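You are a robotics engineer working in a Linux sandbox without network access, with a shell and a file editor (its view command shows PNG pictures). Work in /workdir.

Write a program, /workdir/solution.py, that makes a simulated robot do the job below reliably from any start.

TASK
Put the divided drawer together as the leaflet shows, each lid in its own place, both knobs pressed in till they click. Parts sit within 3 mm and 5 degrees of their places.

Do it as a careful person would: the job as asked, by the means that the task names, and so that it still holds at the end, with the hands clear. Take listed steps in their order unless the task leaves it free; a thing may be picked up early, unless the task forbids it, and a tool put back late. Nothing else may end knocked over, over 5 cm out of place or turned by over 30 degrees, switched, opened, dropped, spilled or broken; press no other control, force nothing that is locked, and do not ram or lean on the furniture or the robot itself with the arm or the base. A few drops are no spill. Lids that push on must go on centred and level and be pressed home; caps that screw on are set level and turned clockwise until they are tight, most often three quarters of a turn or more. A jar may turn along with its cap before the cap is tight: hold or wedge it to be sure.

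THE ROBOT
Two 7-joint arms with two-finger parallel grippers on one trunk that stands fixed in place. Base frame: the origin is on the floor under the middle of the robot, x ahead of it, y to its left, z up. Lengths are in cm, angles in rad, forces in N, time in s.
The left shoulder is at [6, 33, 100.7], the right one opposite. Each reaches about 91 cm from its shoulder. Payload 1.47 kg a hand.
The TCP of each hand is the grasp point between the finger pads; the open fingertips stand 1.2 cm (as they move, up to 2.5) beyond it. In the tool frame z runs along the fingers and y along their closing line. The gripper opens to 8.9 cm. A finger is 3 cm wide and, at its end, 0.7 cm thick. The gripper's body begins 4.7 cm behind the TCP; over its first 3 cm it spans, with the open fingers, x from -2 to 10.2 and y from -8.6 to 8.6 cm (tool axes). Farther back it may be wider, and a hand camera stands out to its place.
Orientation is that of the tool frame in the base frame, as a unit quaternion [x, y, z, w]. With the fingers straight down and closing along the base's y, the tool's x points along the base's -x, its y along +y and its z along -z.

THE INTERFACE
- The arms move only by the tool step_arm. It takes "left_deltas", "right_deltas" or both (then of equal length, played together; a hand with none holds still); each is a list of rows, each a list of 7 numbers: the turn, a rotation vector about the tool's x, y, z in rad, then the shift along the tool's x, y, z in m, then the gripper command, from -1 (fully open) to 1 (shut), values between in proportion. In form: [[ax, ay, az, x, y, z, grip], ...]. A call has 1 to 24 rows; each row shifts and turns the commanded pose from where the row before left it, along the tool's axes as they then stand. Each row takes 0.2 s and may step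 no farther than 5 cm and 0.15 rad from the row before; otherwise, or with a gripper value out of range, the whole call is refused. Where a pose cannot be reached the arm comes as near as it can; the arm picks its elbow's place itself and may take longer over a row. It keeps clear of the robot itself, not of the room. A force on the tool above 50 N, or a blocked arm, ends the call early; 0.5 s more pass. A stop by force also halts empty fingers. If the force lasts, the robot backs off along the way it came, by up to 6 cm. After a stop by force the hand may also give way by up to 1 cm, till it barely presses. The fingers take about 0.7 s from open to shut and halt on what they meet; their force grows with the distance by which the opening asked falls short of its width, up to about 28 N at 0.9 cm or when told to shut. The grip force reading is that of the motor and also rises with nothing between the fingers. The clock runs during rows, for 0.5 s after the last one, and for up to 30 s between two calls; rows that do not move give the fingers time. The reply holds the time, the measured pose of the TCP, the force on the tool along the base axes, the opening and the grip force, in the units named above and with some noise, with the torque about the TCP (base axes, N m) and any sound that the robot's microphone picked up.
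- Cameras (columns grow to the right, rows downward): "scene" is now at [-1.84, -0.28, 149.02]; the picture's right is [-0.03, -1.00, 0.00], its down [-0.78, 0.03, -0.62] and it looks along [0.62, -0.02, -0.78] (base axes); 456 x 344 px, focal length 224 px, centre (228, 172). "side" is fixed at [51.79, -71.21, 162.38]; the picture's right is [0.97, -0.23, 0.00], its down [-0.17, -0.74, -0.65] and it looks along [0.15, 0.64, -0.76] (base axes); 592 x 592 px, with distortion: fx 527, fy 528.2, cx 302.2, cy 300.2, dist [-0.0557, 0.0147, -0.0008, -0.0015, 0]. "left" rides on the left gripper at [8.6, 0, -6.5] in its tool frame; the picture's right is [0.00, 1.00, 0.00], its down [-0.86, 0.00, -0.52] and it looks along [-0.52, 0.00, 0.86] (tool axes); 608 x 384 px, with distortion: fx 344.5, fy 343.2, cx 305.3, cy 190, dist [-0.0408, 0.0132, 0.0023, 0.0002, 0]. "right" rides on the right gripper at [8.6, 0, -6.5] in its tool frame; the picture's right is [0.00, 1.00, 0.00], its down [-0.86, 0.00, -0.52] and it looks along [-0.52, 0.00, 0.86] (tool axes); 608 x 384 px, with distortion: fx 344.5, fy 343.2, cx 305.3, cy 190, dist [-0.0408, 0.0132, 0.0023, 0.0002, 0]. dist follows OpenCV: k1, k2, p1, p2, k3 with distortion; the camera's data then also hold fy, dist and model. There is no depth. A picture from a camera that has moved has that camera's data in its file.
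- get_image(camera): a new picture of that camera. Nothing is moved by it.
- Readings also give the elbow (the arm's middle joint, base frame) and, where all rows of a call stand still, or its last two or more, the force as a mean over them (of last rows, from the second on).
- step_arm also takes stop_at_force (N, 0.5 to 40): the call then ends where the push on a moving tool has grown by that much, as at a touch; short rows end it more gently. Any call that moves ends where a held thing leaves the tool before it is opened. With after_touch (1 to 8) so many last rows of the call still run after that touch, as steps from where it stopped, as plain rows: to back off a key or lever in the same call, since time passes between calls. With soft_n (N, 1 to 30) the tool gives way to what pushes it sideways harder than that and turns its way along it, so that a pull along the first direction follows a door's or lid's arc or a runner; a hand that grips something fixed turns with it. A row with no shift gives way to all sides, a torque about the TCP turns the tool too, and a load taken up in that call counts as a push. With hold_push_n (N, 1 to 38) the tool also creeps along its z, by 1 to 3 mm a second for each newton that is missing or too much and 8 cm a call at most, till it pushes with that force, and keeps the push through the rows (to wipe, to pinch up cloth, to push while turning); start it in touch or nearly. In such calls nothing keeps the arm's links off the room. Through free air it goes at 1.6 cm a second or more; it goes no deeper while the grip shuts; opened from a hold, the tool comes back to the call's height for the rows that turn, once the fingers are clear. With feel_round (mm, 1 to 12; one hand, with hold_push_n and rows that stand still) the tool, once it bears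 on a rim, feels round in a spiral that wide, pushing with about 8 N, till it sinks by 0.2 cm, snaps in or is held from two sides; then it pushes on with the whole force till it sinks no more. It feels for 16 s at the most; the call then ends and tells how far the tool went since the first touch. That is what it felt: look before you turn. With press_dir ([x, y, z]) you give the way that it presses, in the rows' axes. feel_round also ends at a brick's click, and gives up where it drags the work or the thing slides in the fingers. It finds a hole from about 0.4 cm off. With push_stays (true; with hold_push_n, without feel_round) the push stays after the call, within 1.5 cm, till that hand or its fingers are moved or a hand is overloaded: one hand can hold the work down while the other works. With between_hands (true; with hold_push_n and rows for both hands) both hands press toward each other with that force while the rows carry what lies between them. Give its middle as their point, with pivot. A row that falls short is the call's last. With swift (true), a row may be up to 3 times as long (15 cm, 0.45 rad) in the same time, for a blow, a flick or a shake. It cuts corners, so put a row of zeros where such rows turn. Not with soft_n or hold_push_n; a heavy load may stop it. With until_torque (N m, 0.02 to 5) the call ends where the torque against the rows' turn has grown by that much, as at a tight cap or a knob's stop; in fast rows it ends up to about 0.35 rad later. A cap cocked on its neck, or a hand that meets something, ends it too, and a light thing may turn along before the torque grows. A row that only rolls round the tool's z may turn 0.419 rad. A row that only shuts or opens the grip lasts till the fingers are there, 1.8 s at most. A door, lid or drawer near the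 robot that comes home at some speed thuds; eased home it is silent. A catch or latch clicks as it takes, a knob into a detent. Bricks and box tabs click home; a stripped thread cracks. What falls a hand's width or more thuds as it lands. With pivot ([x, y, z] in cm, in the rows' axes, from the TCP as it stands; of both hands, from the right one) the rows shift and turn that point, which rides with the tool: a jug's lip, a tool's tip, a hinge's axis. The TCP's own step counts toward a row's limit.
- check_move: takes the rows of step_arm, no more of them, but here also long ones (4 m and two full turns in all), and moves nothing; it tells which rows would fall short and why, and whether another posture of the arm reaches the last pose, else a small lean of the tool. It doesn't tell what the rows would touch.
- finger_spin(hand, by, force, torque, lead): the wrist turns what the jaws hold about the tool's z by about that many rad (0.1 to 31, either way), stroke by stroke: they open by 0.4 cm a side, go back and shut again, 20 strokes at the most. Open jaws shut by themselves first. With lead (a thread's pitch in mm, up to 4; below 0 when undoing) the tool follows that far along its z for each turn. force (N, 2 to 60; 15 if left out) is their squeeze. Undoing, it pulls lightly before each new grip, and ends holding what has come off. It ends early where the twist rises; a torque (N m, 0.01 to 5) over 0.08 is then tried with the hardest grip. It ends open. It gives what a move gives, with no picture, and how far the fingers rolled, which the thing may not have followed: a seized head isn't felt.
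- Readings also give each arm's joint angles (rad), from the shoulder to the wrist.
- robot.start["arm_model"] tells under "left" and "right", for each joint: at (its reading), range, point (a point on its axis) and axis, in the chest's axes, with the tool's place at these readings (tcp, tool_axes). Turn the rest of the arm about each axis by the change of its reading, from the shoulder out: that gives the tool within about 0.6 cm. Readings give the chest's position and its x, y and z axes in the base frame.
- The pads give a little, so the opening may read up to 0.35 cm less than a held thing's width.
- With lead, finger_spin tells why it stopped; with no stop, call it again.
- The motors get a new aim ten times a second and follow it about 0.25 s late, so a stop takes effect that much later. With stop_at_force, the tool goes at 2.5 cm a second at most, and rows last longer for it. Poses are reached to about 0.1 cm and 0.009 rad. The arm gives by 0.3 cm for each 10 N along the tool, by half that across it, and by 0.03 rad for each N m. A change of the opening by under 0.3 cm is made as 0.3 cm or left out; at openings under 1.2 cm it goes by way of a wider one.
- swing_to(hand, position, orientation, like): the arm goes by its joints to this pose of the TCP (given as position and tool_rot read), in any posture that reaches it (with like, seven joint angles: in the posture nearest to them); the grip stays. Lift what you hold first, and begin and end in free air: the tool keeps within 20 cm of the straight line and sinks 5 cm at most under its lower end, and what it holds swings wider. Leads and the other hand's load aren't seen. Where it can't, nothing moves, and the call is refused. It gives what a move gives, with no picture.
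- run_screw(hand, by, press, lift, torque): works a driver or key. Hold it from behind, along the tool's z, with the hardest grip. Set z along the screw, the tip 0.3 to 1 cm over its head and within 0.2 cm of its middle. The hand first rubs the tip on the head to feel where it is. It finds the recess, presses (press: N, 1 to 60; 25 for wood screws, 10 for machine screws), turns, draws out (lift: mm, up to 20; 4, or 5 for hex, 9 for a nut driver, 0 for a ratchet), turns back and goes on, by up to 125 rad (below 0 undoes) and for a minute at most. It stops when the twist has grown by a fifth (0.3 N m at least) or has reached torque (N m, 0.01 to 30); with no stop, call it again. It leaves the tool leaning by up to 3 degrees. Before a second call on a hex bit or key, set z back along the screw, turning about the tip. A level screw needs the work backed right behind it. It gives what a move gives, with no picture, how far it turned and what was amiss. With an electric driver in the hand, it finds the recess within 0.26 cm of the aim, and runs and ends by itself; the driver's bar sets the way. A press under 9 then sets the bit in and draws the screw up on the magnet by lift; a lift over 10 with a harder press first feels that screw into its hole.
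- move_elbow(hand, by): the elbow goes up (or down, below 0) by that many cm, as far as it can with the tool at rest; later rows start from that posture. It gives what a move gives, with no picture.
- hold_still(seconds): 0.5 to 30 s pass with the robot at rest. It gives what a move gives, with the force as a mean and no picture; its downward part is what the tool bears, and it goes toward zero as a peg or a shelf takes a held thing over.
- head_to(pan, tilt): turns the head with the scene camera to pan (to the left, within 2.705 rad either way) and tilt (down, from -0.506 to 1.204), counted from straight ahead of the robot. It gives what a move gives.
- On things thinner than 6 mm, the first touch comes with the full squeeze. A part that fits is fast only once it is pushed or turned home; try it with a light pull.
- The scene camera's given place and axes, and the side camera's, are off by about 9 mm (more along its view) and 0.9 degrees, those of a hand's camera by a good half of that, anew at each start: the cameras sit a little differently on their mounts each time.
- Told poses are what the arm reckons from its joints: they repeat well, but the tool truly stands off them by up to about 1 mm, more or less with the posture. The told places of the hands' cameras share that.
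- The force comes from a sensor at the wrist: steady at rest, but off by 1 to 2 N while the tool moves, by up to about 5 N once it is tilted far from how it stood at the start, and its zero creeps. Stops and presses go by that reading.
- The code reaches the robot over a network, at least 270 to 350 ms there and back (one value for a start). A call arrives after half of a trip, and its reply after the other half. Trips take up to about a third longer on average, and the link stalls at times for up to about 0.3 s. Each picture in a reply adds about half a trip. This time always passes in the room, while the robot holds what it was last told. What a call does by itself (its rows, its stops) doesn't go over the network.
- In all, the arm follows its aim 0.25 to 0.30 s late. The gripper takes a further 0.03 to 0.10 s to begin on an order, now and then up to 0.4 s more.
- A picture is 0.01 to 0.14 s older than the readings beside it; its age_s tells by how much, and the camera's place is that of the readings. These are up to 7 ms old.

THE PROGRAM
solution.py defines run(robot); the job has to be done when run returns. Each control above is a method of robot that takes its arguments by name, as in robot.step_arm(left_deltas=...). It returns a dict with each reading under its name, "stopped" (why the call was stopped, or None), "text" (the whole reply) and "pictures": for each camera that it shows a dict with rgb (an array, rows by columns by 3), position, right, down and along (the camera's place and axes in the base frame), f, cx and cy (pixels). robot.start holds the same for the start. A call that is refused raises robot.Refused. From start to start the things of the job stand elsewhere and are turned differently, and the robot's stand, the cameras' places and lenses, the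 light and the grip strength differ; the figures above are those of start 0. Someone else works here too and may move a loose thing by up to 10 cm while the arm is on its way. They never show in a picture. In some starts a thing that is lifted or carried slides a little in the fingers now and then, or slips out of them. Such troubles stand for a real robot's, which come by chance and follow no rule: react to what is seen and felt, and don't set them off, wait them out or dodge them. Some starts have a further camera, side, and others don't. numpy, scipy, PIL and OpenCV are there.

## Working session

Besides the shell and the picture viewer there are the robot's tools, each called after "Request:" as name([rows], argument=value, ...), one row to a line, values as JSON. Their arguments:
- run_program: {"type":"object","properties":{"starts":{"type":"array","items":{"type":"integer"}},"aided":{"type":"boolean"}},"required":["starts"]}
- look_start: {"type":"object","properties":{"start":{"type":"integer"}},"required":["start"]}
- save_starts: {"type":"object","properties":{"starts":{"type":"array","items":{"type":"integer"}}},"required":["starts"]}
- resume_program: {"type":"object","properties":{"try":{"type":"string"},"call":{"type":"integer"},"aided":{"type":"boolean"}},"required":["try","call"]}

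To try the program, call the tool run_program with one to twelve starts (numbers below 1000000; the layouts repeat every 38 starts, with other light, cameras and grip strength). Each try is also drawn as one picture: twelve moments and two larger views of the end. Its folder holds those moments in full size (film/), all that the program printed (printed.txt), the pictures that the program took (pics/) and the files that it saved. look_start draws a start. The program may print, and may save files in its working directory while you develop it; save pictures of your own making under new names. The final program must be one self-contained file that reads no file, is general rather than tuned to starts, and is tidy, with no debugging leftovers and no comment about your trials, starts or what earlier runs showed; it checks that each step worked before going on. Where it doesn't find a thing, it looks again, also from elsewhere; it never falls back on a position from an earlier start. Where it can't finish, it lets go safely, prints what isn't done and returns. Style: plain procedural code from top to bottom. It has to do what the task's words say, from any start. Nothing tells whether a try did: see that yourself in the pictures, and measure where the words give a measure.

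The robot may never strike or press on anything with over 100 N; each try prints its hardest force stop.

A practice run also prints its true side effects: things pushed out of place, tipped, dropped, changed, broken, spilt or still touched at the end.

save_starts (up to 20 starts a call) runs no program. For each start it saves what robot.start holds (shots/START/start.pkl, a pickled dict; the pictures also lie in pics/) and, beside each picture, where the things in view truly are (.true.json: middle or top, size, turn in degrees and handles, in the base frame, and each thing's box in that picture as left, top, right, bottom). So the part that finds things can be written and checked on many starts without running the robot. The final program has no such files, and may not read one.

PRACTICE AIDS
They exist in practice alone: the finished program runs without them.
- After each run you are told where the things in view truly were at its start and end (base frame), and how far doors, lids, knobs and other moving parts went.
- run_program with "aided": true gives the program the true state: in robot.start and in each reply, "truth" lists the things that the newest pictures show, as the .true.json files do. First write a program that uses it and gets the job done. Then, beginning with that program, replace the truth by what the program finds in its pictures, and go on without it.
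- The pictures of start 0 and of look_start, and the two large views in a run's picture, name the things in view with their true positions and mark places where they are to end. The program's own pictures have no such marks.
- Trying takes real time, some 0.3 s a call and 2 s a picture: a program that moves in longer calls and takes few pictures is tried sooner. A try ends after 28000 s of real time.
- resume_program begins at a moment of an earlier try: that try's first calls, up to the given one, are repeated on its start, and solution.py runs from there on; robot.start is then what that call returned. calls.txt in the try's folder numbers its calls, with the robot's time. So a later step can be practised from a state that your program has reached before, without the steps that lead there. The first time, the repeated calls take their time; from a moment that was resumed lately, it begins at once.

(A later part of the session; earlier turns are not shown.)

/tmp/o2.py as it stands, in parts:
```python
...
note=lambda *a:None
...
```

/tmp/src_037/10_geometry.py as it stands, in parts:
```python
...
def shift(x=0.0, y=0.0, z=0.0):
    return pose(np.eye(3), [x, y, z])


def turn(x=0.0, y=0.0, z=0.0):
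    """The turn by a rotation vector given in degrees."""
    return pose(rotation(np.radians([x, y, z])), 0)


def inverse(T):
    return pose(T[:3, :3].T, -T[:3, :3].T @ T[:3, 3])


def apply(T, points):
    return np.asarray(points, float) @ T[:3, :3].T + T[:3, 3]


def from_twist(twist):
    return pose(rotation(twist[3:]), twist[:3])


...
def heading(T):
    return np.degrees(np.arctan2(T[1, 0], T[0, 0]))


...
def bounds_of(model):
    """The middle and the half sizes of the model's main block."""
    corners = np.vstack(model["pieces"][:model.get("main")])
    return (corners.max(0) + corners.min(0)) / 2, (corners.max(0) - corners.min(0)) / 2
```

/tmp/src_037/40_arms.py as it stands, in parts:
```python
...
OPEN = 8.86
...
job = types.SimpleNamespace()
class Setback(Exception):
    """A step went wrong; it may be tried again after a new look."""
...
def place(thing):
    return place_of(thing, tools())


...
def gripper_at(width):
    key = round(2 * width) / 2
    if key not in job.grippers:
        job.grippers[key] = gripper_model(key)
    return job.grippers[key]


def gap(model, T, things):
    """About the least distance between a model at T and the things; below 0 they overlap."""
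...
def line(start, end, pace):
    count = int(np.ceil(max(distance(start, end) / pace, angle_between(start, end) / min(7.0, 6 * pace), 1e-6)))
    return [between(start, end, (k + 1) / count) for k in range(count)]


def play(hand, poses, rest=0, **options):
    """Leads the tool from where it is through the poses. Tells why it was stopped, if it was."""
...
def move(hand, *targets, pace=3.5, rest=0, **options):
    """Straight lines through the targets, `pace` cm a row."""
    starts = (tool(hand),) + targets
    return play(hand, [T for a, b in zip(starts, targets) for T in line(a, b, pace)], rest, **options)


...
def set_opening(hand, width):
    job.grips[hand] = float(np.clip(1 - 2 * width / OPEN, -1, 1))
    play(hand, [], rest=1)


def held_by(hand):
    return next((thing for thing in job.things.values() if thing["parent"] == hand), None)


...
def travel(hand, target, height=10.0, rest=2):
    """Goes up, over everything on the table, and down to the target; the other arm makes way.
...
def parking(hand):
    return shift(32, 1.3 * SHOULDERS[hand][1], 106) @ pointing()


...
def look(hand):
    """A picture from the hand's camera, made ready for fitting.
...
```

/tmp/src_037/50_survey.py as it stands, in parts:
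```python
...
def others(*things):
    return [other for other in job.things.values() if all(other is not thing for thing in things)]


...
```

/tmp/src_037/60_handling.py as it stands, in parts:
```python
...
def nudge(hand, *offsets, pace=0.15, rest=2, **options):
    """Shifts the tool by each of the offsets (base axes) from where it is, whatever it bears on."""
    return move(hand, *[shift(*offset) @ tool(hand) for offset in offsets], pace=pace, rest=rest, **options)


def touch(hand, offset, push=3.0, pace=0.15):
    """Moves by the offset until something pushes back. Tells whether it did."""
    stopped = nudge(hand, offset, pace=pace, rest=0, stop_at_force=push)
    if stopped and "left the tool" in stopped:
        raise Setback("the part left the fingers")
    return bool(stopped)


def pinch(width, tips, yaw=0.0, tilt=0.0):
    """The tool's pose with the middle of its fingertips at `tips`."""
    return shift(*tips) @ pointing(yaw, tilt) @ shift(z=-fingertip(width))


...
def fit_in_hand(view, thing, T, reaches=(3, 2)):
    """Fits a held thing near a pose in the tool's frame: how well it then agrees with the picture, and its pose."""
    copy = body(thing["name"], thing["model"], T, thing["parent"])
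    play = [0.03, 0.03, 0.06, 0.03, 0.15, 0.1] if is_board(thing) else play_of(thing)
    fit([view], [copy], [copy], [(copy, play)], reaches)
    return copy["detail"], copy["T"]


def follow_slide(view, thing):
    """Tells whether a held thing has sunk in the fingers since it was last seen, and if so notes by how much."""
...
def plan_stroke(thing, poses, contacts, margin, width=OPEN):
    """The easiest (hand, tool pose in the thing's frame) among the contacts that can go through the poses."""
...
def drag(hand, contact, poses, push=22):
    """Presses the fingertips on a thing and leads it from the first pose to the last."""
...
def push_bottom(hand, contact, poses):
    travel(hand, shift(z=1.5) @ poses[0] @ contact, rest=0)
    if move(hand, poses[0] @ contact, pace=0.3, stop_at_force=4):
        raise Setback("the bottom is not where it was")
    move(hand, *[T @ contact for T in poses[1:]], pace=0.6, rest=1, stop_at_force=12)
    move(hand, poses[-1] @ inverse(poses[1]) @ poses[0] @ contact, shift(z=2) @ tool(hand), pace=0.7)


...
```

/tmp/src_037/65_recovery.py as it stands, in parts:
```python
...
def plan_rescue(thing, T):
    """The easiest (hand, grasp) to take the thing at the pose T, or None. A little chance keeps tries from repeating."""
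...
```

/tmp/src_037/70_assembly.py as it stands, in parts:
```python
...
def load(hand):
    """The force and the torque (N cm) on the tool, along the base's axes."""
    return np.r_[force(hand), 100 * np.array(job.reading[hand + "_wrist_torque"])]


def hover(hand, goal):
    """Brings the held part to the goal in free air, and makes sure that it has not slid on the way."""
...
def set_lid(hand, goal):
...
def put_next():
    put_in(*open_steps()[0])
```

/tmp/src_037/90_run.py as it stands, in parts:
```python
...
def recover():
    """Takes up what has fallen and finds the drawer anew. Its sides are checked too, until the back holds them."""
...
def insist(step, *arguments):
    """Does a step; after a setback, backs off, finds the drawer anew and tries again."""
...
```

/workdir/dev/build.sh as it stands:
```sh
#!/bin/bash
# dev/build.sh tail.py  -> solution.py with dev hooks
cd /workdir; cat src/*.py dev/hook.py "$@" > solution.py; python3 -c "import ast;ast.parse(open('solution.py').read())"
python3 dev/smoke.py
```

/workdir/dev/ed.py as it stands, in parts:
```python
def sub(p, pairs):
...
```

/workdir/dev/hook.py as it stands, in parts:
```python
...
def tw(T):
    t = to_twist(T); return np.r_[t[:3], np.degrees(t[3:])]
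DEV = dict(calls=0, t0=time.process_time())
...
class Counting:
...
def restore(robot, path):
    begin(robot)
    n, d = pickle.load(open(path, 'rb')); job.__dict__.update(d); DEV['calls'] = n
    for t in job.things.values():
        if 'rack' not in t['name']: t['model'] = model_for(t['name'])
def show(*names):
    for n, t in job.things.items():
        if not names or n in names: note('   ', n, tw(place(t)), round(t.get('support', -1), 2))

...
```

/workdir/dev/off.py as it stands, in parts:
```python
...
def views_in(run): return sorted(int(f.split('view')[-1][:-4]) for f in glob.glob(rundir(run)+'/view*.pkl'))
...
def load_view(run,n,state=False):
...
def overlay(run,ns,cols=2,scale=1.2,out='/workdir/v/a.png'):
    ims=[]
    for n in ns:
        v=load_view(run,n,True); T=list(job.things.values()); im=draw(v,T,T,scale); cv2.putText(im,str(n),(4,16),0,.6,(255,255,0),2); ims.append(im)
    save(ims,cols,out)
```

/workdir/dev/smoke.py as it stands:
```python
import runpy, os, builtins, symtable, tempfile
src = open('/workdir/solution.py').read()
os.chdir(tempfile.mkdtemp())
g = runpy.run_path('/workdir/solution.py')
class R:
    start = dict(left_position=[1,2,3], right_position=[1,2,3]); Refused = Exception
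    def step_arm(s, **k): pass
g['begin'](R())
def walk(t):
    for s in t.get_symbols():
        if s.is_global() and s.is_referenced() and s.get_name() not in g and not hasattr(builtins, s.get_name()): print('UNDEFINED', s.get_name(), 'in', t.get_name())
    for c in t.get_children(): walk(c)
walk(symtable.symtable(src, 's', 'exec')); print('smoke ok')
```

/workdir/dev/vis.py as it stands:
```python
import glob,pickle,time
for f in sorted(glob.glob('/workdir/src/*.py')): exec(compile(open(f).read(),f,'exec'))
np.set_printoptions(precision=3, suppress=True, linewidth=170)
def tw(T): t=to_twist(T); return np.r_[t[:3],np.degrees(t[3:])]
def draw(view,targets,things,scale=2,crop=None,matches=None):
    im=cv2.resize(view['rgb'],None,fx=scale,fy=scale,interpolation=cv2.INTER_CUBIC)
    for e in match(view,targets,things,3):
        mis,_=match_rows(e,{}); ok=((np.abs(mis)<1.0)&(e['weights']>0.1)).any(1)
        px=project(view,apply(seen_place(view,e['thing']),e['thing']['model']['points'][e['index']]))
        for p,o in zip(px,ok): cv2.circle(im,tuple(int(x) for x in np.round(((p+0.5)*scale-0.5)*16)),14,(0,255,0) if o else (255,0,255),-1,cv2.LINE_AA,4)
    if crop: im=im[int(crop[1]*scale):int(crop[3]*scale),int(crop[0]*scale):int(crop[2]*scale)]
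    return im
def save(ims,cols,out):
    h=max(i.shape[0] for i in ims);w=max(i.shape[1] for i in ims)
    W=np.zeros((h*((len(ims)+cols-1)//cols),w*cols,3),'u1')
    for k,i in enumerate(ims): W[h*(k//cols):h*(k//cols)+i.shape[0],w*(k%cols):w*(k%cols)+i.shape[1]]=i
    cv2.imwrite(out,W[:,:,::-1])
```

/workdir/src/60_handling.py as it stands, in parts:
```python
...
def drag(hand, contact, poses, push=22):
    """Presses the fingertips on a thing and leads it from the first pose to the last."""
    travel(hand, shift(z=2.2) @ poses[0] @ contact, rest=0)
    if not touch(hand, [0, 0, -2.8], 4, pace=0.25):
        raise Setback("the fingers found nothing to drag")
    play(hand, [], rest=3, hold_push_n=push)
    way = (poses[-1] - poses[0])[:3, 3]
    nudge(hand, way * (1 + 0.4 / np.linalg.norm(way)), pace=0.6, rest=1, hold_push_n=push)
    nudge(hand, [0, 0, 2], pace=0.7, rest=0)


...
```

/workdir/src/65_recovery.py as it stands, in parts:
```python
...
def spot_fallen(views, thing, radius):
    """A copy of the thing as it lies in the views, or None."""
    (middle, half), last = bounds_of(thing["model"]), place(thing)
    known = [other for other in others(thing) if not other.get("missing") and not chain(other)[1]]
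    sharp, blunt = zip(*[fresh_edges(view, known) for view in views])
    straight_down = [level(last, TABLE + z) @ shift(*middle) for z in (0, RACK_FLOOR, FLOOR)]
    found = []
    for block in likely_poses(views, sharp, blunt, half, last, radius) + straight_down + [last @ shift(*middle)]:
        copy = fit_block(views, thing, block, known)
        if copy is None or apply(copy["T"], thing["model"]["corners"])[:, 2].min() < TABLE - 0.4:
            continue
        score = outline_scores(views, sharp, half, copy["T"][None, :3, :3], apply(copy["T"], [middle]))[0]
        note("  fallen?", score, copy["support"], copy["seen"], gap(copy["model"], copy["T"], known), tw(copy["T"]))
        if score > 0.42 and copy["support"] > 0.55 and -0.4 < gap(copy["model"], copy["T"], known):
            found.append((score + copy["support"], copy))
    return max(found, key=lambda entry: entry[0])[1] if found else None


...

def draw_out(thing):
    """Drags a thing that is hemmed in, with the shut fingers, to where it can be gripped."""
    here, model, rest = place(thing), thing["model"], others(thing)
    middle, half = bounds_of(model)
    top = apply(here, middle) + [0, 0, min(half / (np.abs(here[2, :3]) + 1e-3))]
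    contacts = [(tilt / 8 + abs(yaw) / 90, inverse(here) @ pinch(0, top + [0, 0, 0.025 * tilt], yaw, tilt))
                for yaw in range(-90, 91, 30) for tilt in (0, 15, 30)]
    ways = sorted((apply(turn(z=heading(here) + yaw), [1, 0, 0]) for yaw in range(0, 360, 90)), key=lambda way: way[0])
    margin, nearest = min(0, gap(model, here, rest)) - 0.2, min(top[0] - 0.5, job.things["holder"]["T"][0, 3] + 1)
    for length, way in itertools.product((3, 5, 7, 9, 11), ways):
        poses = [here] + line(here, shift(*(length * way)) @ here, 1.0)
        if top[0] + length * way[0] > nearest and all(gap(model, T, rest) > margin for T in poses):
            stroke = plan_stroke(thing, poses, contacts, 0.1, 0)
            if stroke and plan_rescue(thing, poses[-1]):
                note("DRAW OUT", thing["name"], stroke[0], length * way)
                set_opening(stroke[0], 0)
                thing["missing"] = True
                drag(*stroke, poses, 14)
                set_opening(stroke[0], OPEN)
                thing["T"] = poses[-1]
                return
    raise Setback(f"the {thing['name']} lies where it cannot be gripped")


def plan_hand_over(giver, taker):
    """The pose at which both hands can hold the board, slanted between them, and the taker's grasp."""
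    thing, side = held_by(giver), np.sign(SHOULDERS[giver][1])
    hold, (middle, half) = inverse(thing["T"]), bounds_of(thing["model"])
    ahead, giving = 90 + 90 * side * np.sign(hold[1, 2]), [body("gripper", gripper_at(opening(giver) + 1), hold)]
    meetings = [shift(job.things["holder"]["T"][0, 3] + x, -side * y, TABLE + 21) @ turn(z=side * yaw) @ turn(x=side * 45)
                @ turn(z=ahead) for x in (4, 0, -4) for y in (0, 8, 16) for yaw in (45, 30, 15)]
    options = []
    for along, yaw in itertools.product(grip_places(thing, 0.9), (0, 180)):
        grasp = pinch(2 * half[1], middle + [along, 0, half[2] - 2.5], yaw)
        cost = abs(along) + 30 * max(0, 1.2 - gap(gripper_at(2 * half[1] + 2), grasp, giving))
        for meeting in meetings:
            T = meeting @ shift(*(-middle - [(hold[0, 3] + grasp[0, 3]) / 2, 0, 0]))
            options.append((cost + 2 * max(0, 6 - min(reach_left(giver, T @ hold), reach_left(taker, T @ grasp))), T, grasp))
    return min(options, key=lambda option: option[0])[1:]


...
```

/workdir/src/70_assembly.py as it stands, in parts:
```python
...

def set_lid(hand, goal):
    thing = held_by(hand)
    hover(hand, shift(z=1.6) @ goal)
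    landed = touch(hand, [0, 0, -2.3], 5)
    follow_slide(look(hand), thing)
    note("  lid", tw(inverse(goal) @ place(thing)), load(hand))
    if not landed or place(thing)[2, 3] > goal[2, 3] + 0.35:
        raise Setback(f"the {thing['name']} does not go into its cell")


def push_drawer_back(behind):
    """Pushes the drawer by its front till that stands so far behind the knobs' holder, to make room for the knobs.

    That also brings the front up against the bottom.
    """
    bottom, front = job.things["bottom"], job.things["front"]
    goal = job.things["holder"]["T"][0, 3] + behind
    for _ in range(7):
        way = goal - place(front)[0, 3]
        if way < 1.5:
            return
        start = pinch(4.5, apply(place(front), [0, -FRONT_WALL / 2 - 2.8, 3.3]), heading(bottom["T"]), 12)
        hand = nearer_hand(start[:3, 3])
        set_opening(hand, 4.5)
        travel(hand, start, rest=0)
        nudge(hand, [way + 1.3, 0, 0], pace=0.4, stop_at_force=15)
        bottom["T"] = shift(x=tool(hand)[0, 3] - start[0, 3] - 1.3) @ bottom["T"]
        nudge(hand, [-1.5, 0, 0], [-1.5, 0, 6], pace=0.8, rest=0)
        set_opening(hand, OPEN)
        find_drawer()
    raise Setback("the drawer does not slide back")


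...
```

View /workdir/v/a.png

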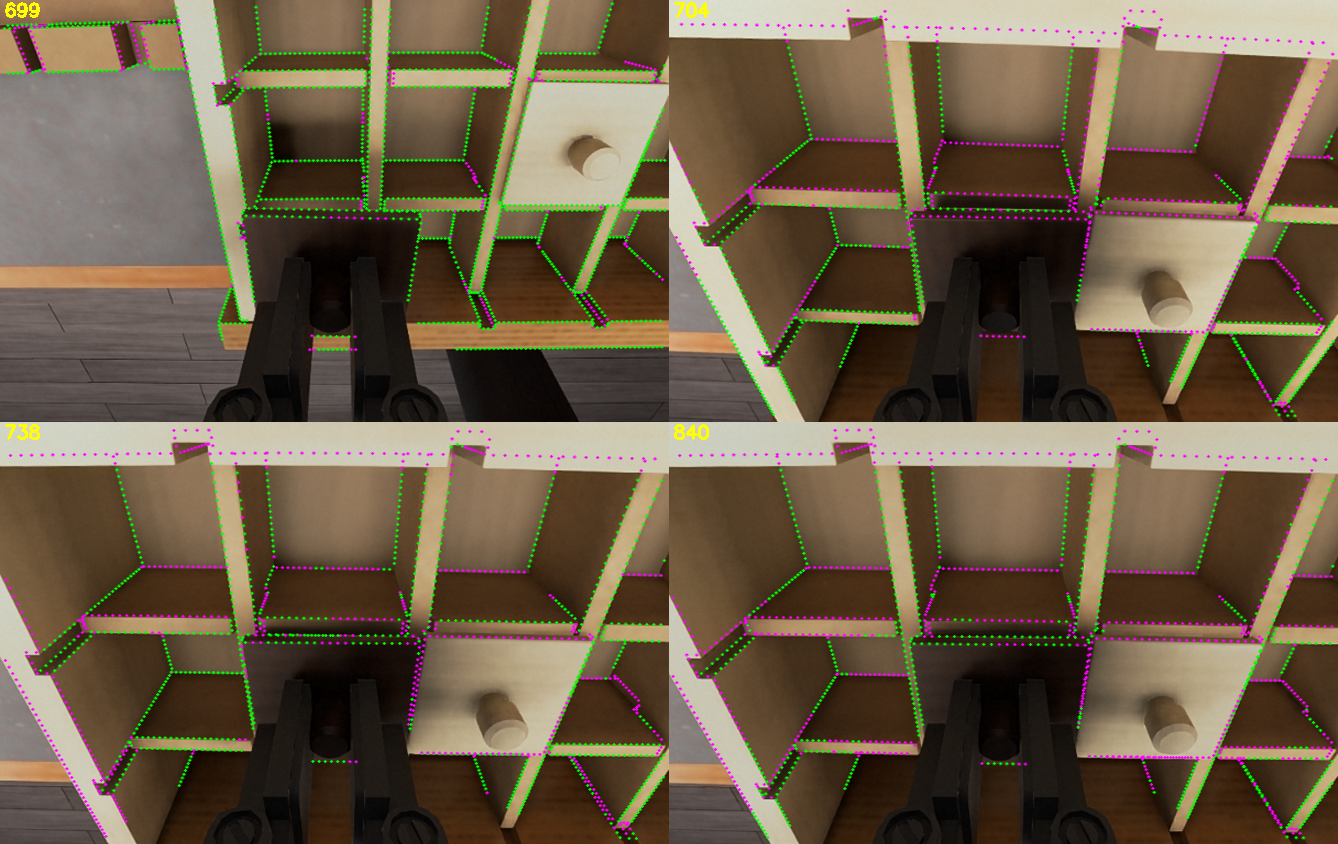

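```bash
cd /workdir; cat > /tmp/a.py <<'E'
exec(open('/workdir/dev/off.py').read())
ims=[]
ns=[n for n in views_in('037_start437') if 246<n<260]; print(ns)
for n in ns[:3]+[390]:
    v=load_view('037_start437',n,True); im=cv2.resize(v['rgb'],None,fx=1.0,fy=1.0); ims.append(np.ascontiguousarray(im))
save(ims,2,'/workdir/v/a.png')
E
python3 /tmp/a.py
```

```text
[252, 254, 257, 259]
```

View /workdir/v/a.png

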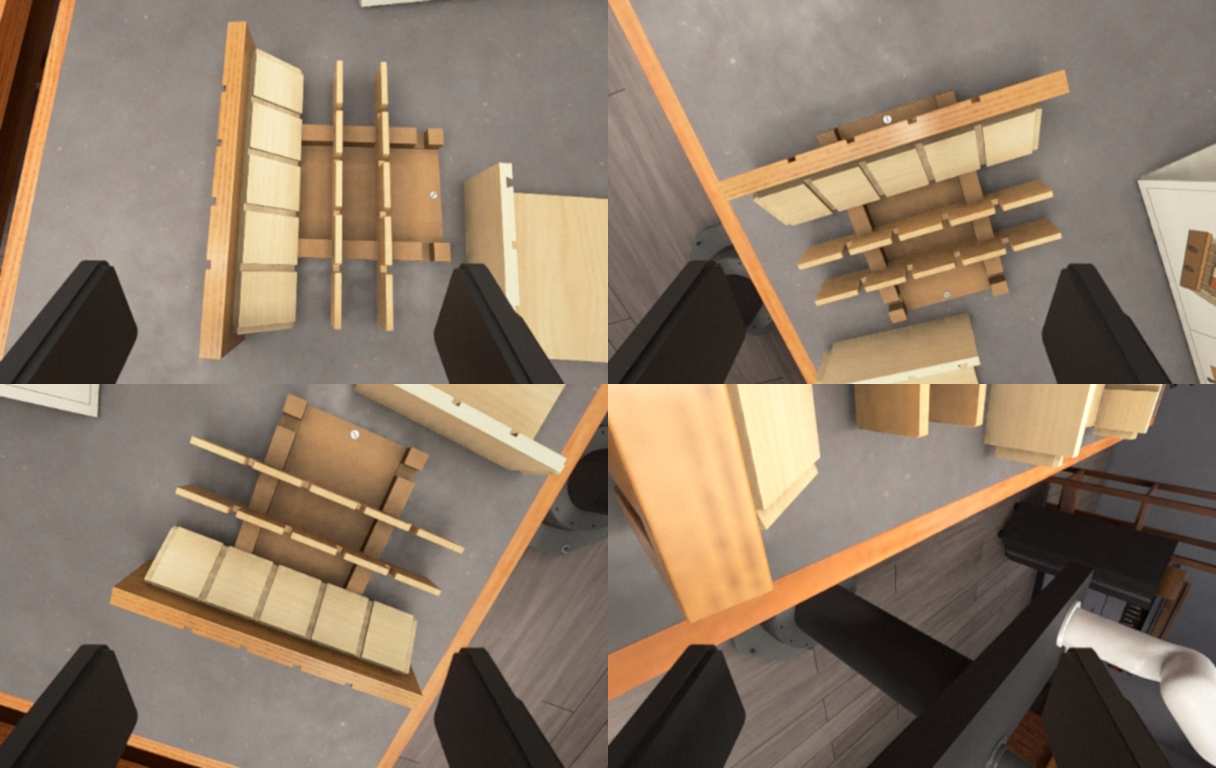

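```bash
cd /workdir; cat dev/r11.py; cat dev/r8.py; cat dev/ed.py; grep -n "push_bottom" src/*.py
```

```text
def run(robot):
    restore(Counting(robot), '/workdir/runs/032_start412/ck_s2.pkl')
    d = pickle.load(open('/workdir/runs/032_start412/view226.pkl', 'rb')); DEV['calls'] = 226
    for n, (T, p) in d['things'].items():
        job.things[n]['T'] = T; job.things[n]['parent'] = job.things[p] if p else None
    f = job.things['front']; f['astray'] = True; f['home'] = list(steps())[3][1][0]; job.busy = 'left'
    try:
        recover()
        insist(put_next)
        note("front in"); show('left side', 'right side', 'back', 'front', 'bottom')
        insist(put_next)
        show('left side', 'right side', 'back', 'front', 'bottom')
    except Setback as e:
        note('GAVE UP', e)
# practice of drops: the fingers are opened in mid-carry
DROPS = {}
_begin8 = begin
def begin(robot):
    _begin8(robot)
    rnd = np.random.default_rng(int(abs(sum(robot.start['left_position'] + robot.start['right_position'])) * 100))
    names = ['left side', 'right side', 'back', 'front', 'long divider 1', 'long divider 2'] + [f'short divider {k}' for k in (1, 2, 3, 4)] + list(LID_COLOURS)
    DROPS.update({n: int(rnd.integers(4, 26)) for n in names if rnd.random() < DROP_SHARE})
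    note('DROPS', str(DROPS))
DROP_SHARE = 0.4
_play = play
def play(hand, poses, rest=0, **options):
    thing, poses = held_by(hand), list(poses)
    if thing and thing['name'] in DROPS and poses:
        k = DROPS[thing['name']]
        if k >= len(poses):
            DROPS[thing['name']] -= len(poses)
        else:
            del DROPS[thing['name']]
            ps = [tool(hand)] + poses[:k + 2]
            tws = [to_twist(inverse(a) @ b) for a, b in zip(ps, ps[1:])]
            wide = float(1 - 2 * (opening(hand) + 0.7) / OPEN)
            rows = [[*map(float, t[3:]), *map(float, t[:3] / 100), 1.0 if i < k else wide] for i, t in enumerate(tws)][-24:]
            job.reading = job.robot.step_arm(**{hand + "_deltas": (rows + [[0.0] * 6 + [wide]] * 2)[-24:]})
            note('DROPPED', thing['name'], tw(place(thing)))
            _play(hand, [], rest=3)
            return 'the held thing left the tool'
    return _play(hand, poses, rest, **options)
def sub(p, pairs):
    p='/workdir/src/'+[f for f in __import__('os').listdir('/workdir/src') if f.startswith(str(p))][0]
    s=open(p).read()
    for a,b in pairs:
        if isinstance(a,tuple):
            assert s.count(a[0])==1,(p,a[0],s.count(a[0]))
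            i=s.index(a[0]); j=s.index(a[1],i) if a[1] else len(s); s=s[:i]+b+s[j:]
        else:
            assert s.count(a)==1,(p,a,s.count(a))
            s=s.replace(a,b)
    open(p,'w').write(s)
src/60_handling.py:333:def push_bottom(hand, contact, poses):
src/60_handling.py:356:                return push_bottom, min(turns, key=lambda stroke: np.linalg.norm(stroke[2][-1][:3, 3] - middle))
```

```bash
cd /workdir; cat > /tmp/e.py <<'E'
exec(open('/workdir/dev/ed.py').read())
sub(60,[('''def push_bottom(hand, contact, poses):
    travel(hand, shift(z=1.5) @ poses[0] @ contact, rest=0)
    if move(hand, poses[0] @ contact, pace=0.3, stop_at_force=4):
        raise Setback("the bottom is not where it was")
''','''def shove(hand, contact, poses):
    """Lowers the fingers behind a thing, at the first pose, and pushes it from the second pose to the last."""
    travel(hand, shift(z=1.5) @ poses[0] @ contact, rest=0)
    if move(hand, poses[0] @ contact, pace=0.3, stop_at_force=4):
        raise Setback("the fingers came down on what they were to push")
'''),('return push_bottom, min','return shove, min')])
sub(65,[('-0.4 < gap(copy["model"], copy["T"], known)','gap(copy["model"], copy["T"], known) > -0.65'),
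(('def draw_out(thing):','def plan_hand_over'),'''def contacts_on(thing, outward):
    """Where the shut fingers meet a thing from one side, as (cost, tool pose in the thing's frame)."""
    here, (middle, half), contacts = place(thing), bounds_of(thing["model"]), []
    tips = apply(here, middle) + outward * min(half / (np.abs(outward @ here[:3, :3]) + 1e-3))
    for yaw, tilt in itertools.product(range(-90, 91, 30), (0, 15, 30)):
        T = pinch(0, tips + [0, 0, 0.025 * tilt], yaw, tilt)
        while gap(gripper_at(0), T, [thing]) < 0:
            T = shift(*(0.2 * outward)) @ T
        contacts.append((tilt / 8 + abs(yaw) / 90, inverse(here) @ T))
    return contacts


def plan_draw_out(thing):
    """A push from behind, or else a drag by its top, that brings a thing to where it can be gripped."""
    here, model, rest = place(thing), thing["model"], others(thing)
    ways = sorted((apply(turn(z=heading(here) + yaw), [1, 0, 0]) for yaw in range(0, 360, 90)), key=lambda way: way[0])
    behind, on_top = [contacts_on(thing, -way) for way in ways], contacts_on(thing, np.array([0, 0, 1.0]))
    margin, nearest = min(0, gap(model, here, rest)) - 0.2, min(here[0, 3] - 0.5, job.things["holder"]["T"][0, 3] + 1)
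    for length, (way, contacts) in itertools.product((3, 5, 7, 9, 11), zip(ways, behind)):
        poses = [here] + line(here, shift(*(length * way)) @ here, 1.0)
        if poses[-1][0, 3] > nearest and all(gap(model, T, rest) > margin for T in poses) and plan_rescue(thing, poses[-1]):
            for stroke, path, spots in ((shove, [shift(*(-0.7 * way)) @ here] + poses, contacts), (drag, poses, on_top)):
                plan = plan_stroke(thing, path, spots, 0.1, 0)
                if plan:
                    return stroke, (*plan, path)
    raise Setback(f"the {thing['name']} lies where it cannot be gripped")


def draw_out(thing):
    stroke, (hand, contact, poses) = plan_draw_out(thing)
    note("DRAW OUT", thing["name"], stroke.__name__, hand, (poses[-1] - poses[0])[:3, 3], tw(poses[0] @ contact))
    thing["missing"] = True
    set_opening(hand, 0)
    stroke(hand, contact, poses)
    set_opening(hand, OPEN)
    thing["T"] = poses[-1]


''')])
sub(70,[(('def set_lid(hand, goal):','def push_drawer_back'),'''def set_lid(hand, goal):
    """Lowers a lid into its cell. If it lands on the middle lid's edge, it is shifted away from that."""
    thing = held_by(hand)
    away = np.sign(thing["home"][1, 3]) * job.things["bottom"]["T"][:3, 1] * [1, 1, 0]
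    hover(hand, shift(*(0.06 * away + [0, 0, 1.6])) @ goal)
    for _ in range(3):
        landed = touch(hand, [0, 0, goal[2, 3] - 0.7 - place(thing)[2, 3]], 5)
        follow_slide(look(hand), thing)
        note("  lid", tw(inverse(goal) @ place(thing)), load(hand))
        if landed and place(thing)[2, 3] < goal[2, 3] + 0.3:
            return
        nudge(hand, [0, 0, 0.5], 0.13 * away + [0, 0, 0.5])
    raise Setback(f"the {thing['name']} does not go into its cell")


''')])
E
python3 /tmp/e.py; grep -n "drag(" src/*.py
cat > dev/r12.py <<'E'
def run(robot):
    restore(Counting(robot), '/workdir/runs/037_start437/ck_s1.pkl')
    d = pickle.load(open('/workdir/runs/037_start437/view252.pkl', 'rb')); DEV['calls'] = 252
    for n, (T, p) in d['things'].items():
        job.things[n]['T'] = T; job.things[n]['parent'] = job.things[p] if p else None
    job.things['back']['missing'] = True; job.busy = 'left'
    try:
        recover()
        insist(put_next)
        insist(put_next)
        show('left side', 'right side', 'back', 'front', 'bottom')
    except Setback as e:
        note('GAVE UP', e)
E
cat > /tmp/a.py <<'E'
exec(open('/workdir/dev/off.py').read())
v=load_view('037_start437',350,True)
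b=job.things['back']; b['T']=from_twist(np.r_[71.796,36.528,75.923,np.radians([-0.091,72.641,164.592])]); b['fallen']=True
job.reading['time_s']=5; job.reading['left_position']=parking('left')[:3,3]
t=time.time(); s,(h,c,p)=plan_draw_out(b); print(s.__name__,h,tw(p[0]@c),(p[-1]-p[0])[:3,3],time.time()-t)
E
python3 /tmp/a.py; sed -n 250,256p runs/037_start437/calls.txt | cut -c1-150
```

```text
src/60_handling.py:299:def plan_drag(goal):
src/60_handling.py:322:def drag(hand, contact, poses, push=22):
src/60_handling.py:361:                    plan = plan_drag(spot)
src/60_handling.py:368:            plan = np.linalg.norm(goal - start[:3, 3]) > 0.3 and plan_drag(goal)
shove left [  86.632   38.121   80.796 -161.137  -43.176  -43.176] [-5.7    0.006  0.   ] 3.9251251220703125
250 669.4 s step_arm
251 672.9 s step_arm
252 673.3 s get_image
253 677.4 s step_arm
254 677.7 s get_image
255 683.6 s step_arm
256 684.7 s step_arm
```

```bash
cd /workdir; python3 - <<'E'
exec(open('/workdir/dev/ed.py').read())
sub(60,[('def drag(hand, contact, poses, push=22):','def drag(hand, contact, poses):'),('play(hand, [], rest=3, hold_push_n=push)','play(hand, [], rest=3, hold_push_n=22)'),('rest=1, hold_push_n=push)','rest=1, hold_push_n=22)')])
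E
dev/build.sh dev/r12.py
```

```text
UNDEFINED k in top
smoke ok
```

Request:
resume_program(try="037_start437", call=252)

```text
start 437: the program ran to its end; ended at 781 s after 39 calls; force stops 0; side effects: none; picture: runs/038_start437/film.png
truly, at the start (base frame, cm): drawer bottom middle [75.2, 1.8, 74.5], turned -172.0 degrees; left drawer side middle [72.7, 23.5, 78.1], turned -90.0 degrees; right drawer side middle [75.7, -21.5, 78.1], turned -90.0 degrees; drawer back middle [72.0, 37.0, 77.6], turned 0.0 degrees; oak drawer front middle [72.0, 42.0, 78.1], turned 0.0 degrees; long divider middle [72.0, 32.5, 76.6], turned 0.0 degrees; long divider middle [72.0, 28.0, 76.6], turned 0.0 degrees; short divider middle [75.0, -26.0, 76.6], turned 0.0 degrees; short divider middle [75.0, -30.5, 76.6], turned 0.0 degrees; short divider middle [75.0, -35.0, 76.6], turned 0.0 degrees; short divider middle [75.0, -39.5, 76.6], turned 0.0 degrees; walnut lid middle [69.8, -12.8, 75.3], turned -107.0 degrees; maple lid middle [58.5, -27.1, 75.3], turned -8.0 degrees; cherry lid middle [71.4, -51.4, 75.3], turned -112.0 degrees; walnut knob middle [58.1, -12.9, 76.9], turned -90.0 degrees; walnut knob middle [58.1, -18.1, 76.9], turned -90.0 degrees
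truly, at the end (base frame, cm): drawer bottom middle [64.0, 5.1, 74.5], turned 88.0 degrees; left drawer side middle [64.6, 18.3, 77.5], turned -92.0 degrees; right drawer side middle [63.4, -8.3, 77.5], turned -92.0 degrees; drawer back middle [57.7, 34.8, 77.0], turned 3.0 degrees; oak drawer front middle [72.0, 42.0, 78.1], turned 0.0 degrees; long divider middle [71.9, 32.4, 76.7], turned 0.0 degrees; long divider middle [72.0, 28.0, 76.6], turned 0.0 degrees; short divider middle [75.0, -26.0, 76.6], turned 0.0 degrees; short divider middle [75.0, -30.5, 76.6], turned 0.0 degrees; short divider middle [75.0, -35.0, 76.6], turned 0.0 degrees; short divider middle [75.0, -39.5, 76.6], turned 0.0 degrees; walnut lid middle [62.3, -34.9, 75.3], turned -91.0 degrees; maple lid middle [58.5, -27.1, 75.3], turned -8.0 degrees; cherry lid middle [71.4, -51.4, 75.3], turned -112.0 degrees; walnut knob middle [58.1, -12.9, 76.9], turned -90.0 degrees; walnut knob middle [58.1, -18.1, 76.9], turned -90.0 degrees
```

```bash
cd /workdir; grep -v "fallen?" runs/038_start437/log.txt | cut -c1-220; cat runs/038_start437/printed.txt | tail; tail -20 runs/038_start437/joints.txt
```

```text
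[263] FOUND back [ 71.784  36.488  75.844   0.004  75.598 163.27 ] from [ 71.938  36.321  84.811  -0.334   0.46  176.146]
[263] DRAW OUT back shove left [-5.7    0.007  0.   ] [  86.622   38.149   80.636 -161.137  -43.176  -43.176]
[276] FOUND back [ 67.783  36.479  75.874  -0.165  74.16  163.932] from [ 66.784  36.494  75.844   0.004  75.598 163.27 ]
[276] STAND UP back right 6.0 [  12.942    2.359    3.     -29.582 -110.402  110.402]
[283] take back right [-0.023 -0.122  0.092  0.514 -0.069  0.308] 0.974 0.886 341
[288] gripped 5.98 28.2 [ 0.06 -0.01  0.91]
[289]   first 0.87 [-0.033  0.055 -0.068 -0.015 -0.575 -0.037]
[290] HAND OVER right [ 60.735  -3.731  92.879   8.36   63.501 153.306] [  12.995    2.367    3.     -29.531 -110.438  110.438] [ -0.     -0.      5.989   0.    180.      0.   ] 15.964 7.888
[291] STOP step_arm stopped in row 10 (right hand): the held thing left the tool; the commanded pose is now the measured one
[291] GAVE UP the right arm was stopped: stopped in row 10 (right hand): the held thing left the tool; the commanded pose is now the measured one
267 step_arm left [87. 38. 81.] [ 0.03  1.17 -0.1   0.87 -0.26  0.67  0.71] [ 35.  33. 107.]
268 step_arm left [81. 38. 81.] [ 0.04  0.89 -0.11  1.36 -0.37  0.45  0.82] [ 32.  32. 115.]
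269 step_arm left [81. 38. 83.] [ 0.04  0.86 -0.11  1.36 -0.36  0.49  0.8 ] [ 32.  32. 116.]
270 step_arm left [81. 38. 83.] [ 0.04  0.86 -0.1   1.36 -0.36  0.49  0.8 ] [ 32.  32. 116.]
271 step_arm left [ 57.  36. 101.] [ 0.   -0.23 -0.06  2.53  0.1   0.09 -0.12] [  4.  33. 130.]
273 step_arm left [ 68.  41. 102.] [-0.21  0.47  0.24  1.3  -0.33  1.32  1.31] [ 24.  36. 124.]
275 step_arm left [ 68.  33. 102.] [-0.56  0.55  0.71  1.31 -0.14  1.29 -1.1 ] [ 24.  40. 124.]
277 step_arm right [ 32. -43. 106.] [-0.26 -0.69 -0.07  2.37 -0.04  1.47 -0.31] [ -8. -29. 127.]
278 step_arm left [ 32.  43. 106.] [-0.98 -0.77  0.41  2.35  0.28  1.52 -0.7 ] [ -2.  18. 125.]
279 swing_to left [ 32.  43. 106.] [-0.26 -0.7  -0.07  2.37 -0.05  1.47 -0.31] [ -8.  30. 127.]
280 step_arm right [53. 31. 90.] [ 0.79  0.83  0.16  1.39 -0.66  0.17  1.64] [ 23. -15. 117.]
281 step_arm right [55. 37. 89.] [ 0.87  1.1   0.14  0.97 -0.61  0.25  1.6 ] [ 24. -11. 109.]
282 step_arm right [55. 37. 85.] [ 0.91  1.17  0.06  0.96 -0.62  0.17  1.68] [ 24. -10. 107.]
284 step_arm right [55. 37. 85.] [ 0.91  1.18  0.06  0.95 -0.62  0.18  1.67] [ 24. -10. 107.]
285 step_arm right [53. 35. 82.] [ 0.94  1.11 -0.03  1.13 -0.65  0.07  1.78] [ 23. -10. 109.]
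286 step_arm right [55. 37. 80.] [ 0.91  1.3   0.06  0.85 -0.6   0.16  1.65] [ 24.  -9. 103.]
287 step_arm right [55. 37. 80.] [ 0.91  1.31  0.06  0.85 -0.6   0.16  1.65] [ 24.  -9. 103.]
288 step_arm right [55. 37. 80.] [ 0.91  1.31  0.06  0.85 -0.6   0.16  1.65] [ 24.  -9. 103.]
290 step_arm right [55. 37. 82.] [ 0.91  1.24  0.07  0.89 -0.6   0.18  1.64] [ 24. -10. 105.]
291 step_arm right [54. 17. 93.] [ 1.03  0.51 -0.37  1.9  -0.75 -0.19  1.94] [ 17. -18. 124.]
```

```bash
cd /workdir; python3 - <<'E'
s=open('/workdir/dev/r12.py').read()
s=s.replace("        recover()\n","        once = [1]\n        def step():\n            if once: once.pop(); raise Setback('resumed')\n            put_next()\n        insist(step)\n").replace("        insist(put_next)\n        insist(put_next)\n","        insist(put_next)\n")
open('/workdir/dev/r12.py','w').write(s)
E
dev/build.sh dev/r12.py
```

```text
UNDEFINED k in top
smoke ok
```

Request:
resume_program(try="037_start437", call=252)

```text
start 437: the program ran to its end; ended at 1221 s after 240 calls; force stops 0; side effects: none; picture: runs/039_start437/film.png
truly, at the start (base frame, cm): drawer bottom middle [75.2, 1.8, 74.5], turned -172.0 degrees; left drawer side middle [72.7, 23.5, 78.1], turned -90.0 degrees; right drawer side middle [75.7, -21.5, 78.1], turned -90.0 degrees; drawer back middle [72.0, 37.0, 77.6], turned 0.0 degrees; oak drawer front middle [72.0, 42.0, 78.1], turned 0.0 degrees; long divider middle [72.0, 32.5, 76.6], turned 0.0 degrees; long divider middle [72.0, 28.0, 76.6], turned 0.0 degrees; short divider middle [75.0, -26.0, 76.6], turned 0.0 degrees; short divider middle [75.0, -30.5, 76.6], turned 0.0 degrees; short divider middle [75.0, -35.0, 76.6], turned 0.0 degrees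; short divider middle [75.0, -39.5, 76.6], turned 0.0 degrees; walnut lid middle [69.8, -12.8, 75.3], turned -107.0 degrees; maple lid middle [58.5, -27.1, 75.3], turned -8.0 degrees; cherry lid middle [71.4, -51.4, 75.3], turned -112.0 degrees; walnut knob middle [58.1, -12.9, 76.9], turned -90.0 degrees; walnut knob middle [58.1, -18.1, 76.9], turned -90.0 degrees
truly, at the end (base frame, cm): drawer bottom middle [63.8, 5.5, 74.5], turned 88.0 degrees; left drawer side middle [64.3, 18.7, 77.5], turned -92.0 degrees; right drawer side middle [63.1, -7.8, 77.5], turned -92.0 degrees; drawer back middle [71.1, 5.2, 78.0], turned -93.0 degrees; oak drawer front middle [54.4, 5.7, 77.5], turned -93.0 degrees; long divider middle [72.0, 32.5, 76.6], turned 0.0 degrees; long divider middle [72.0, 28.0, 76.6], turned 0.0 degrees; short divider middle [75.0, -26.0, 76.6], turned 0.0 degrees; short divider middle [75.0, -30.5, 76.6], turned 0.0 degrees; short divider middle [75.0, -35.0, 76.6], turned 0.0 degrees; short divider middle [75.0, -39.5, 76.6], turned 0.0 degrees; walnut lid middle [62.3, -34.9, 75.3], turned -91.0 degrees; maple lid middle [58.5, -27.1, 75.3], turned -8.0 degrees; cherry lid middle [71.4, -51.4, 75.3], turned -112.0 degrees; walnut knob middle [58.1, -12.9, 76.9], turned -90.0 degrees; walnut knob middle [58.1, -18.1, 76.9], turned -90.0 degrees
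```

```bash
cd /workdir; grep -v "fallen?" runs/039_start437/log.txt | cut -c1-200 | head -70
```

```text
[252] SETBACK resumed
[263] FOUND back [ 71.79   36.491  75.864   0.07   75.626 163.275] from [ 71.938  36.321  84.811  -0.334   0.46  176.146]
[263] DRAW OUT back shove left [-5.7    0.007  0.   ] [  86.63    38.152   80.655 -161.137  -43.176  -43.176]
[276] FOUND back [ 67.104  36.488  75.876   0.018  75.458 163.363] from [ 66.79   36.497  75.864   0.07   75.626 163.275]
[276] STAND UP back left 1.1 [  12.544   -0.       5.404   -0.    -165.      -0.   ]
[280] take back left [-0.041 -0.053 -0.078 -0.191 -0.361  0.162] 0.871 0.849 139
[285] gripped 1.12 28.2 [-0.08 -0.35  0.08]
[286]   first 0.128 [ 0.004 -0.04   0.035  0.003 -0.088 -0.229]
[287] PUT DOWN back left [ 68.008  46.076  74.      0.      0.    180.   ]
[290] STOP step_arm stopped in row 21 (left hand): the force on the tool changed by as much as was asked; the commanded pose now lies on the row's line, as far along as t
[290]   down back [ 0.006 -0.074  0.161  0.128  0.635  0.099] [-0.1 -0.4  0.6  6.   5.   3. ]
[299] FOUND back [ 67.908  46.073  73.963   0.092  -0.347 179.912] from [  68.002   46.15    74.      -0.      -0.    -179.901]
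[301] find drawer 0.838 [ 0.008 -0.12   0.086 -0.155 -0.005 -0.252] 0.825
[303]   inspect left side [-0.07  0.14 -0.04] [-0.07  0.03  0.02] 0.879 313 0.837 [63.935  4.976 -2.24 ]
[307]   inspect right side [-0.2  -0.12 -0.03] [-0.2  -0.05  0.  ] 0.817 289 0.842 [63.941  5.084 -2.001]
[307] PUT back left 4.983 [  2.5    -0.      6.689   0.    180.      0.   ] [ 7.5  0.   1.   0.   0.  90. ]
[312] take back left [-0.036  0.031  0.001  0.099 -0.009 -0.008] 0.942 0.91 345
[317] gripped 1.08 27.8 [-0.12 -0.29  0.79]
[318]   first 0.915 [ 0.009  0.038  0.003  0.011 -0.15  -0.068]
[321]   in hand 0.96 0.96 0.017
[323]   in hand 0.88 0.88 0.018
[323]   sight 0.89 [-0.035 -0.277 -0.02   0.155  0.076 -0.198] held [-0.008  0.038  0.003 -0.018 -0.015 -0.01 ] 0.862
[325]   in hand 0.45 0.71 0.38
[325] SLID back [-0.03  -0.005 -0.381 -0.001 -0.09  -0.078]
[327]   in hand 0.69 0.75 0.378
[329]   tail left side [-0.12   0.017  0.066] [-0.2  -0.08  0.3   1.   -6.    0.  ]
[330]   tail left side [-0.13   0.026  0.016] [-0.28 -0.02  0.39  0.   -5.    1.  ]
[331]   tail left side [-0.008 -0.096 -0.163] [ 0.21 -0.27  0.4   0.   -4.    6.  ]
[332]   tail left side [-0.133  0.06  -0.23 ] [ 0.11 -0.21 -0.18  1.   -3.    2.  ]
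[333]   tail left side [-0.129 -0.059 -0.38 ] [-0.17 -0.17  0.09  1.   -2.   -2.  ]
[334]   tail left side [-0.075  0.066 -0.568] [-0.02 -0.17  0.31 -2.   -8.    5.  ]
[336]   tail right side [ 0.106 -0.056  0.119] [-0.51 -0.03  2.22 18.   -2.    0.  ]
[337]   tail right side [ 0.065 -0.037  0.049] [ 0.23 -0.4   2.75 18.   -5.    1.  ]
[338]   tail right side [ 0.081  0.107 -0.131] [ 0.96 -0.61  3.66 16.   -7.   -2.  ]
[339]   tail right side [ 0.033  0.063 -0.137] [-1.31 -0.7   5.03 17.    2.    1.  ]
[340]   tail right side [ 0.025  0.023 -0.115] [-2.11 -1.33  7.52 16.    7.    1.  ]
[341]   tail right side [-0.03   0.003 -0.13 ] [-3.24 -1.96 12.   13.   14.    3.  ]
[342]   over [-0.059 -0.103  5.163  0.134  0.694  0.05 ]
[342]   step [-0.059 -0.103  5.163  0.134  0.694  0.05 ] [ -1.82  -0.95   9.21 -22.    11.   -25.  ]
[343]   in hand 0.68 0.68 -0.005
[343]     bears 0.091
[344]   step [-0.018 -0.16   5.061 -0.18   0.201  0.212] [ -0.86  -1.61   8.18   1.     0.   -16.  ]
[344]     bears 2.631
[345]   step [-0.017 -0.18   5.031 -0.18   0.201  0.212] [ -0.81  -1.72   8.09   4.     1.   -13.  ]
[345]     bears 2.999
[346]   step [ 0.036 -0.021  4.907  0.064  0.125  0.536] [-1.68 -1.33  7.58  5.    8.    5.  ]
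[346]     bears 3.167
[347]   step [ 0.082 -0.16   4.626 -0.174 -0.123  0.536] [  1.58  -2.11   3.7   13.   -10.     5.  ]
[347]     bears 6.197
[350]   step [ 0.254 -0.187  0.858 -0.022  0.366  0.212] [ -0.06   2.04   2.49 -21.    -2.    -2.  ]
[351]   in hand 0.74 0.81 0.232
[351]     bears -5.589
[353]   step [ 0.233 -0.158  0.611  0.144  0.208  0.212] [ -0.24   0.51   2.1  -24.    -1.    -2.  ]
[353]     bears -8.636
[355]   step [ 0.192 -0.123  0.521 -0.018  0.204  0.05 ] [ -0.18   0.41   1.52 -18.     0.    -3.  ]
[360]   inspect back [-0.05 -0.02 -0.21] [-0.91 -0.67 -0.06] 0.944 303 0.86 [63.728  5.407 -1.935]
[362]   inspect back [-0.03 -0.03 -0.1 ] [-0.93 -0.67 -0.06] 0.887 674 0.856 [63.714  5.454 -1.907]
[364]   inspect back [-0.02 -0.02 -0.08] [-0.93 -0.67 -0.04] 0.898 937 0.869 [63.702  5.405 -1.921]
[364] SETBACK the back does not sit in its place
[370] find drawer 0.713 [ 0.013  0.039  0.071 -0.176 -0.031  0.067] 0.782
[372]   inspect left side [-0.24  0.09 -0.03] [-0.24  0.28  0.03] 0.858 302 0.818 [63.72   5.842 -1.92 ]
[376]   inspect right side [ 0.05 -0.21  0.03] [ 0.05 -0.57  0.16] 0.759 278 0.841 [63.733  5.945 -1.684]
[378]   inspect right side [ 0.06 -0.16  0.04] [ 0.05 -0.6   0.09] 0.812 483 0.84 [63.737  5.952 -1.661]
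[380]   inspect right side [0.09 0.1  0.03] [ 0.08 -0.38  0.  ] 0.828 748 0.826 [63.698  5.647 -1.718]
[380] PUT back left 2.039 [   0.117   -0.       5.181   -0.    -172.      -0.   ] [ 7.5  0.   1.   0.   0.  90. ]
[385] take back left [-0.144  0.044  0.064  0.331  0.097 -0.064] 0.918 0.928 269
[390] gripped 1.12 28.1 [-0.1  -0.47  0.61]
[391]   first 0.936 [ 0.079  0.012 -0.053 -0.046  0.143 -0.137]
[394]   in hand 0.91 0.92 0.068
[396]   in hand 0.94 0.94 0.003
```

```bash
cd /workdir; cat > /tmp/a.py <<'E'
exec(open('/workdir/dev/off.py').read())
note=lambda *a:None
ims=[]
for n in (323,325,327,343):
    v=load_view('039_start437',n,True); th=held_by(v['hand']); down=-v['hands'][v['hand']][2,:3]
    if n==323: T0=th['T']
    print(n, tw(inverse(T0)@th['T']))
    for pitch in (-3,-2,-1,0,1,2,3):
        out=[]
        for x in np.arange(-0.24,1.3,0.12):
            q,T=fit_in_hand(v,th,shift(*(x*down))@turn(y=pitch)@T0)
            out.append('%.2f'%q)
        print('  ',pitch,*out)
overlay('039_start437',[323,325,327,343],2,1.1)
E
python3 /tmp/a.py
```

```text
323 [0. 0. 0. 0. 0. 0.]
   -3 0.76 0.77 0.80 0.84 0.77 0.66 0.49 0.50 0.51 0.50 0.46 0.49 0.44
   -2 0.77 0.89 0.89 0.88 0.87 0.63 0.50 0.50 0.50 0.45 0.45 0.49 0.41
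   -1 0.86 0.87 0.87 0.87 0.85 0.84 0.50 0.50 0.51 0.45 0.45 0.47 0.43
   0 0.85 0.87 0.87 0.88 0.86 0.73 0.54 0.51 0.51 0.46 0.43 0.45 0.43
   1 0.78 0.78 0.80 0.81 0.75 0.72 0.51 0.49 0.54 0.42 0.47 0.46 0.41
   2 0.81 0.82 0.81 0.75 0.73 0.73 0.53 0.56 0.52 0.46 0.46 0.47 0.41
   3 0.73 0.73 0.77 0.72 0.72 0.70 0.57 0.57 0.58 0.43 0.44 0.45 0.42
325 [0. 0. 0. 0. 0. 0.]
   -3 0.52 0.54 0.72 0.71 0.70 0.75 0.76 0.82 0.77 0.77 0.76 0.74 0.63
   -2 0.54 0.48 0.53 0.70 0.63 0.68 0.70 0.71 0.76 0.74 0.75 0.75 0.73
   -1 0.48 0.45 0.55 0.67 0.68 0.69 0.69 0.63 0.67 0.66 0.74 0.71 0.69
   0 0.55 0.54 0.45 0.68 0.69 0.71 0.65 0.58 0.60 0.66 0.64 0.67 0.66
   1 0.54 0.50 0.47 0.58 0.62 0.66 0.67 0.59 0.55 0.53 0.58 0.62 0.66
   2 0.48 0.50 0.49 0.58 0.58 0.59 0.57 0.56 0.40 0.39 0.55 0.58 0.61
   3 0.51 0.51 0.45 0.62 0.58 0.54 0.55 0.37 0.35 0.35 0.47 0.47 0.52
327 [ 0.013 -0.    -0.379  0.     0.     0.   ]
   -3 0.50 0.47 0.76 0.75 0.74 0.75 0.76 0.72 0.83 0.80 0.79 0.78 0.73
   -2 0.51 0.47 0.65 0.69 0.71 0.72 0.73 0.70 0.81 0.79 0.78 0.77 0.73
   -1 0.50 0.49 0.59 0.68 0.69 0.70 0.65 0.60 0.76 0.74 0.76 0.78 0.70
   0 0.52 0.52 0.41 0.66 0.66 0.71 0.56 0.66 0.59 0.71 0.67 0.68 0.60
   1 0.50 0.48 0.45 0.56 0.61 0.67 0.69 0.59 0.59 0.58 0.60 0.51 0.65
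   2 0.52 0.43 0.43 0.55 0.56 0.57 0.58 0.57 0.48 0.41 0.58 0.56 0.57
   3 0.42 0.46 0.42 0.53 0.56 0.56 0.57 0.44 0.39 0.37 0.47 0.48 0.53
343 [ 0.013 -0.    -0.379  0.     0.     0.   ]
   -3 0.56 0.59 0.47 0.41 0.69 0.73 0.75 0.75 0.70 0.70 0.72 0.68 0.69
   -2 0.53 0.54 0.54 0.51 0.59 0.69 0.68 0.64 0.53 0.66 0.68 0.68 0.68
   -1 0.55 0.56 0.50 0.51 0.70 0.69 0.70 0.61 0.48 0.62 0.62 0.61 0.66
   0 0.57 0.57 0.48 0.48 0.62 0.66 0.65 0.60 0.46 0.64 0.66 0.66 0.66
   1 0.56 0.56 0.51 0.50 0.61 0.66 0.60 0.56 0.40 0.37 0.60 0.67 0.67
   2 0.55 0.57 0.52 0.53 0.65 0.65 0.57 0.45 0.34 0.49 0.62 0.61 0.62
   3 0.58 0.57 0.52 0.57 0.66 0.63 0.61 0.46 0.42 0.53 0.55 0.50 0.59
```

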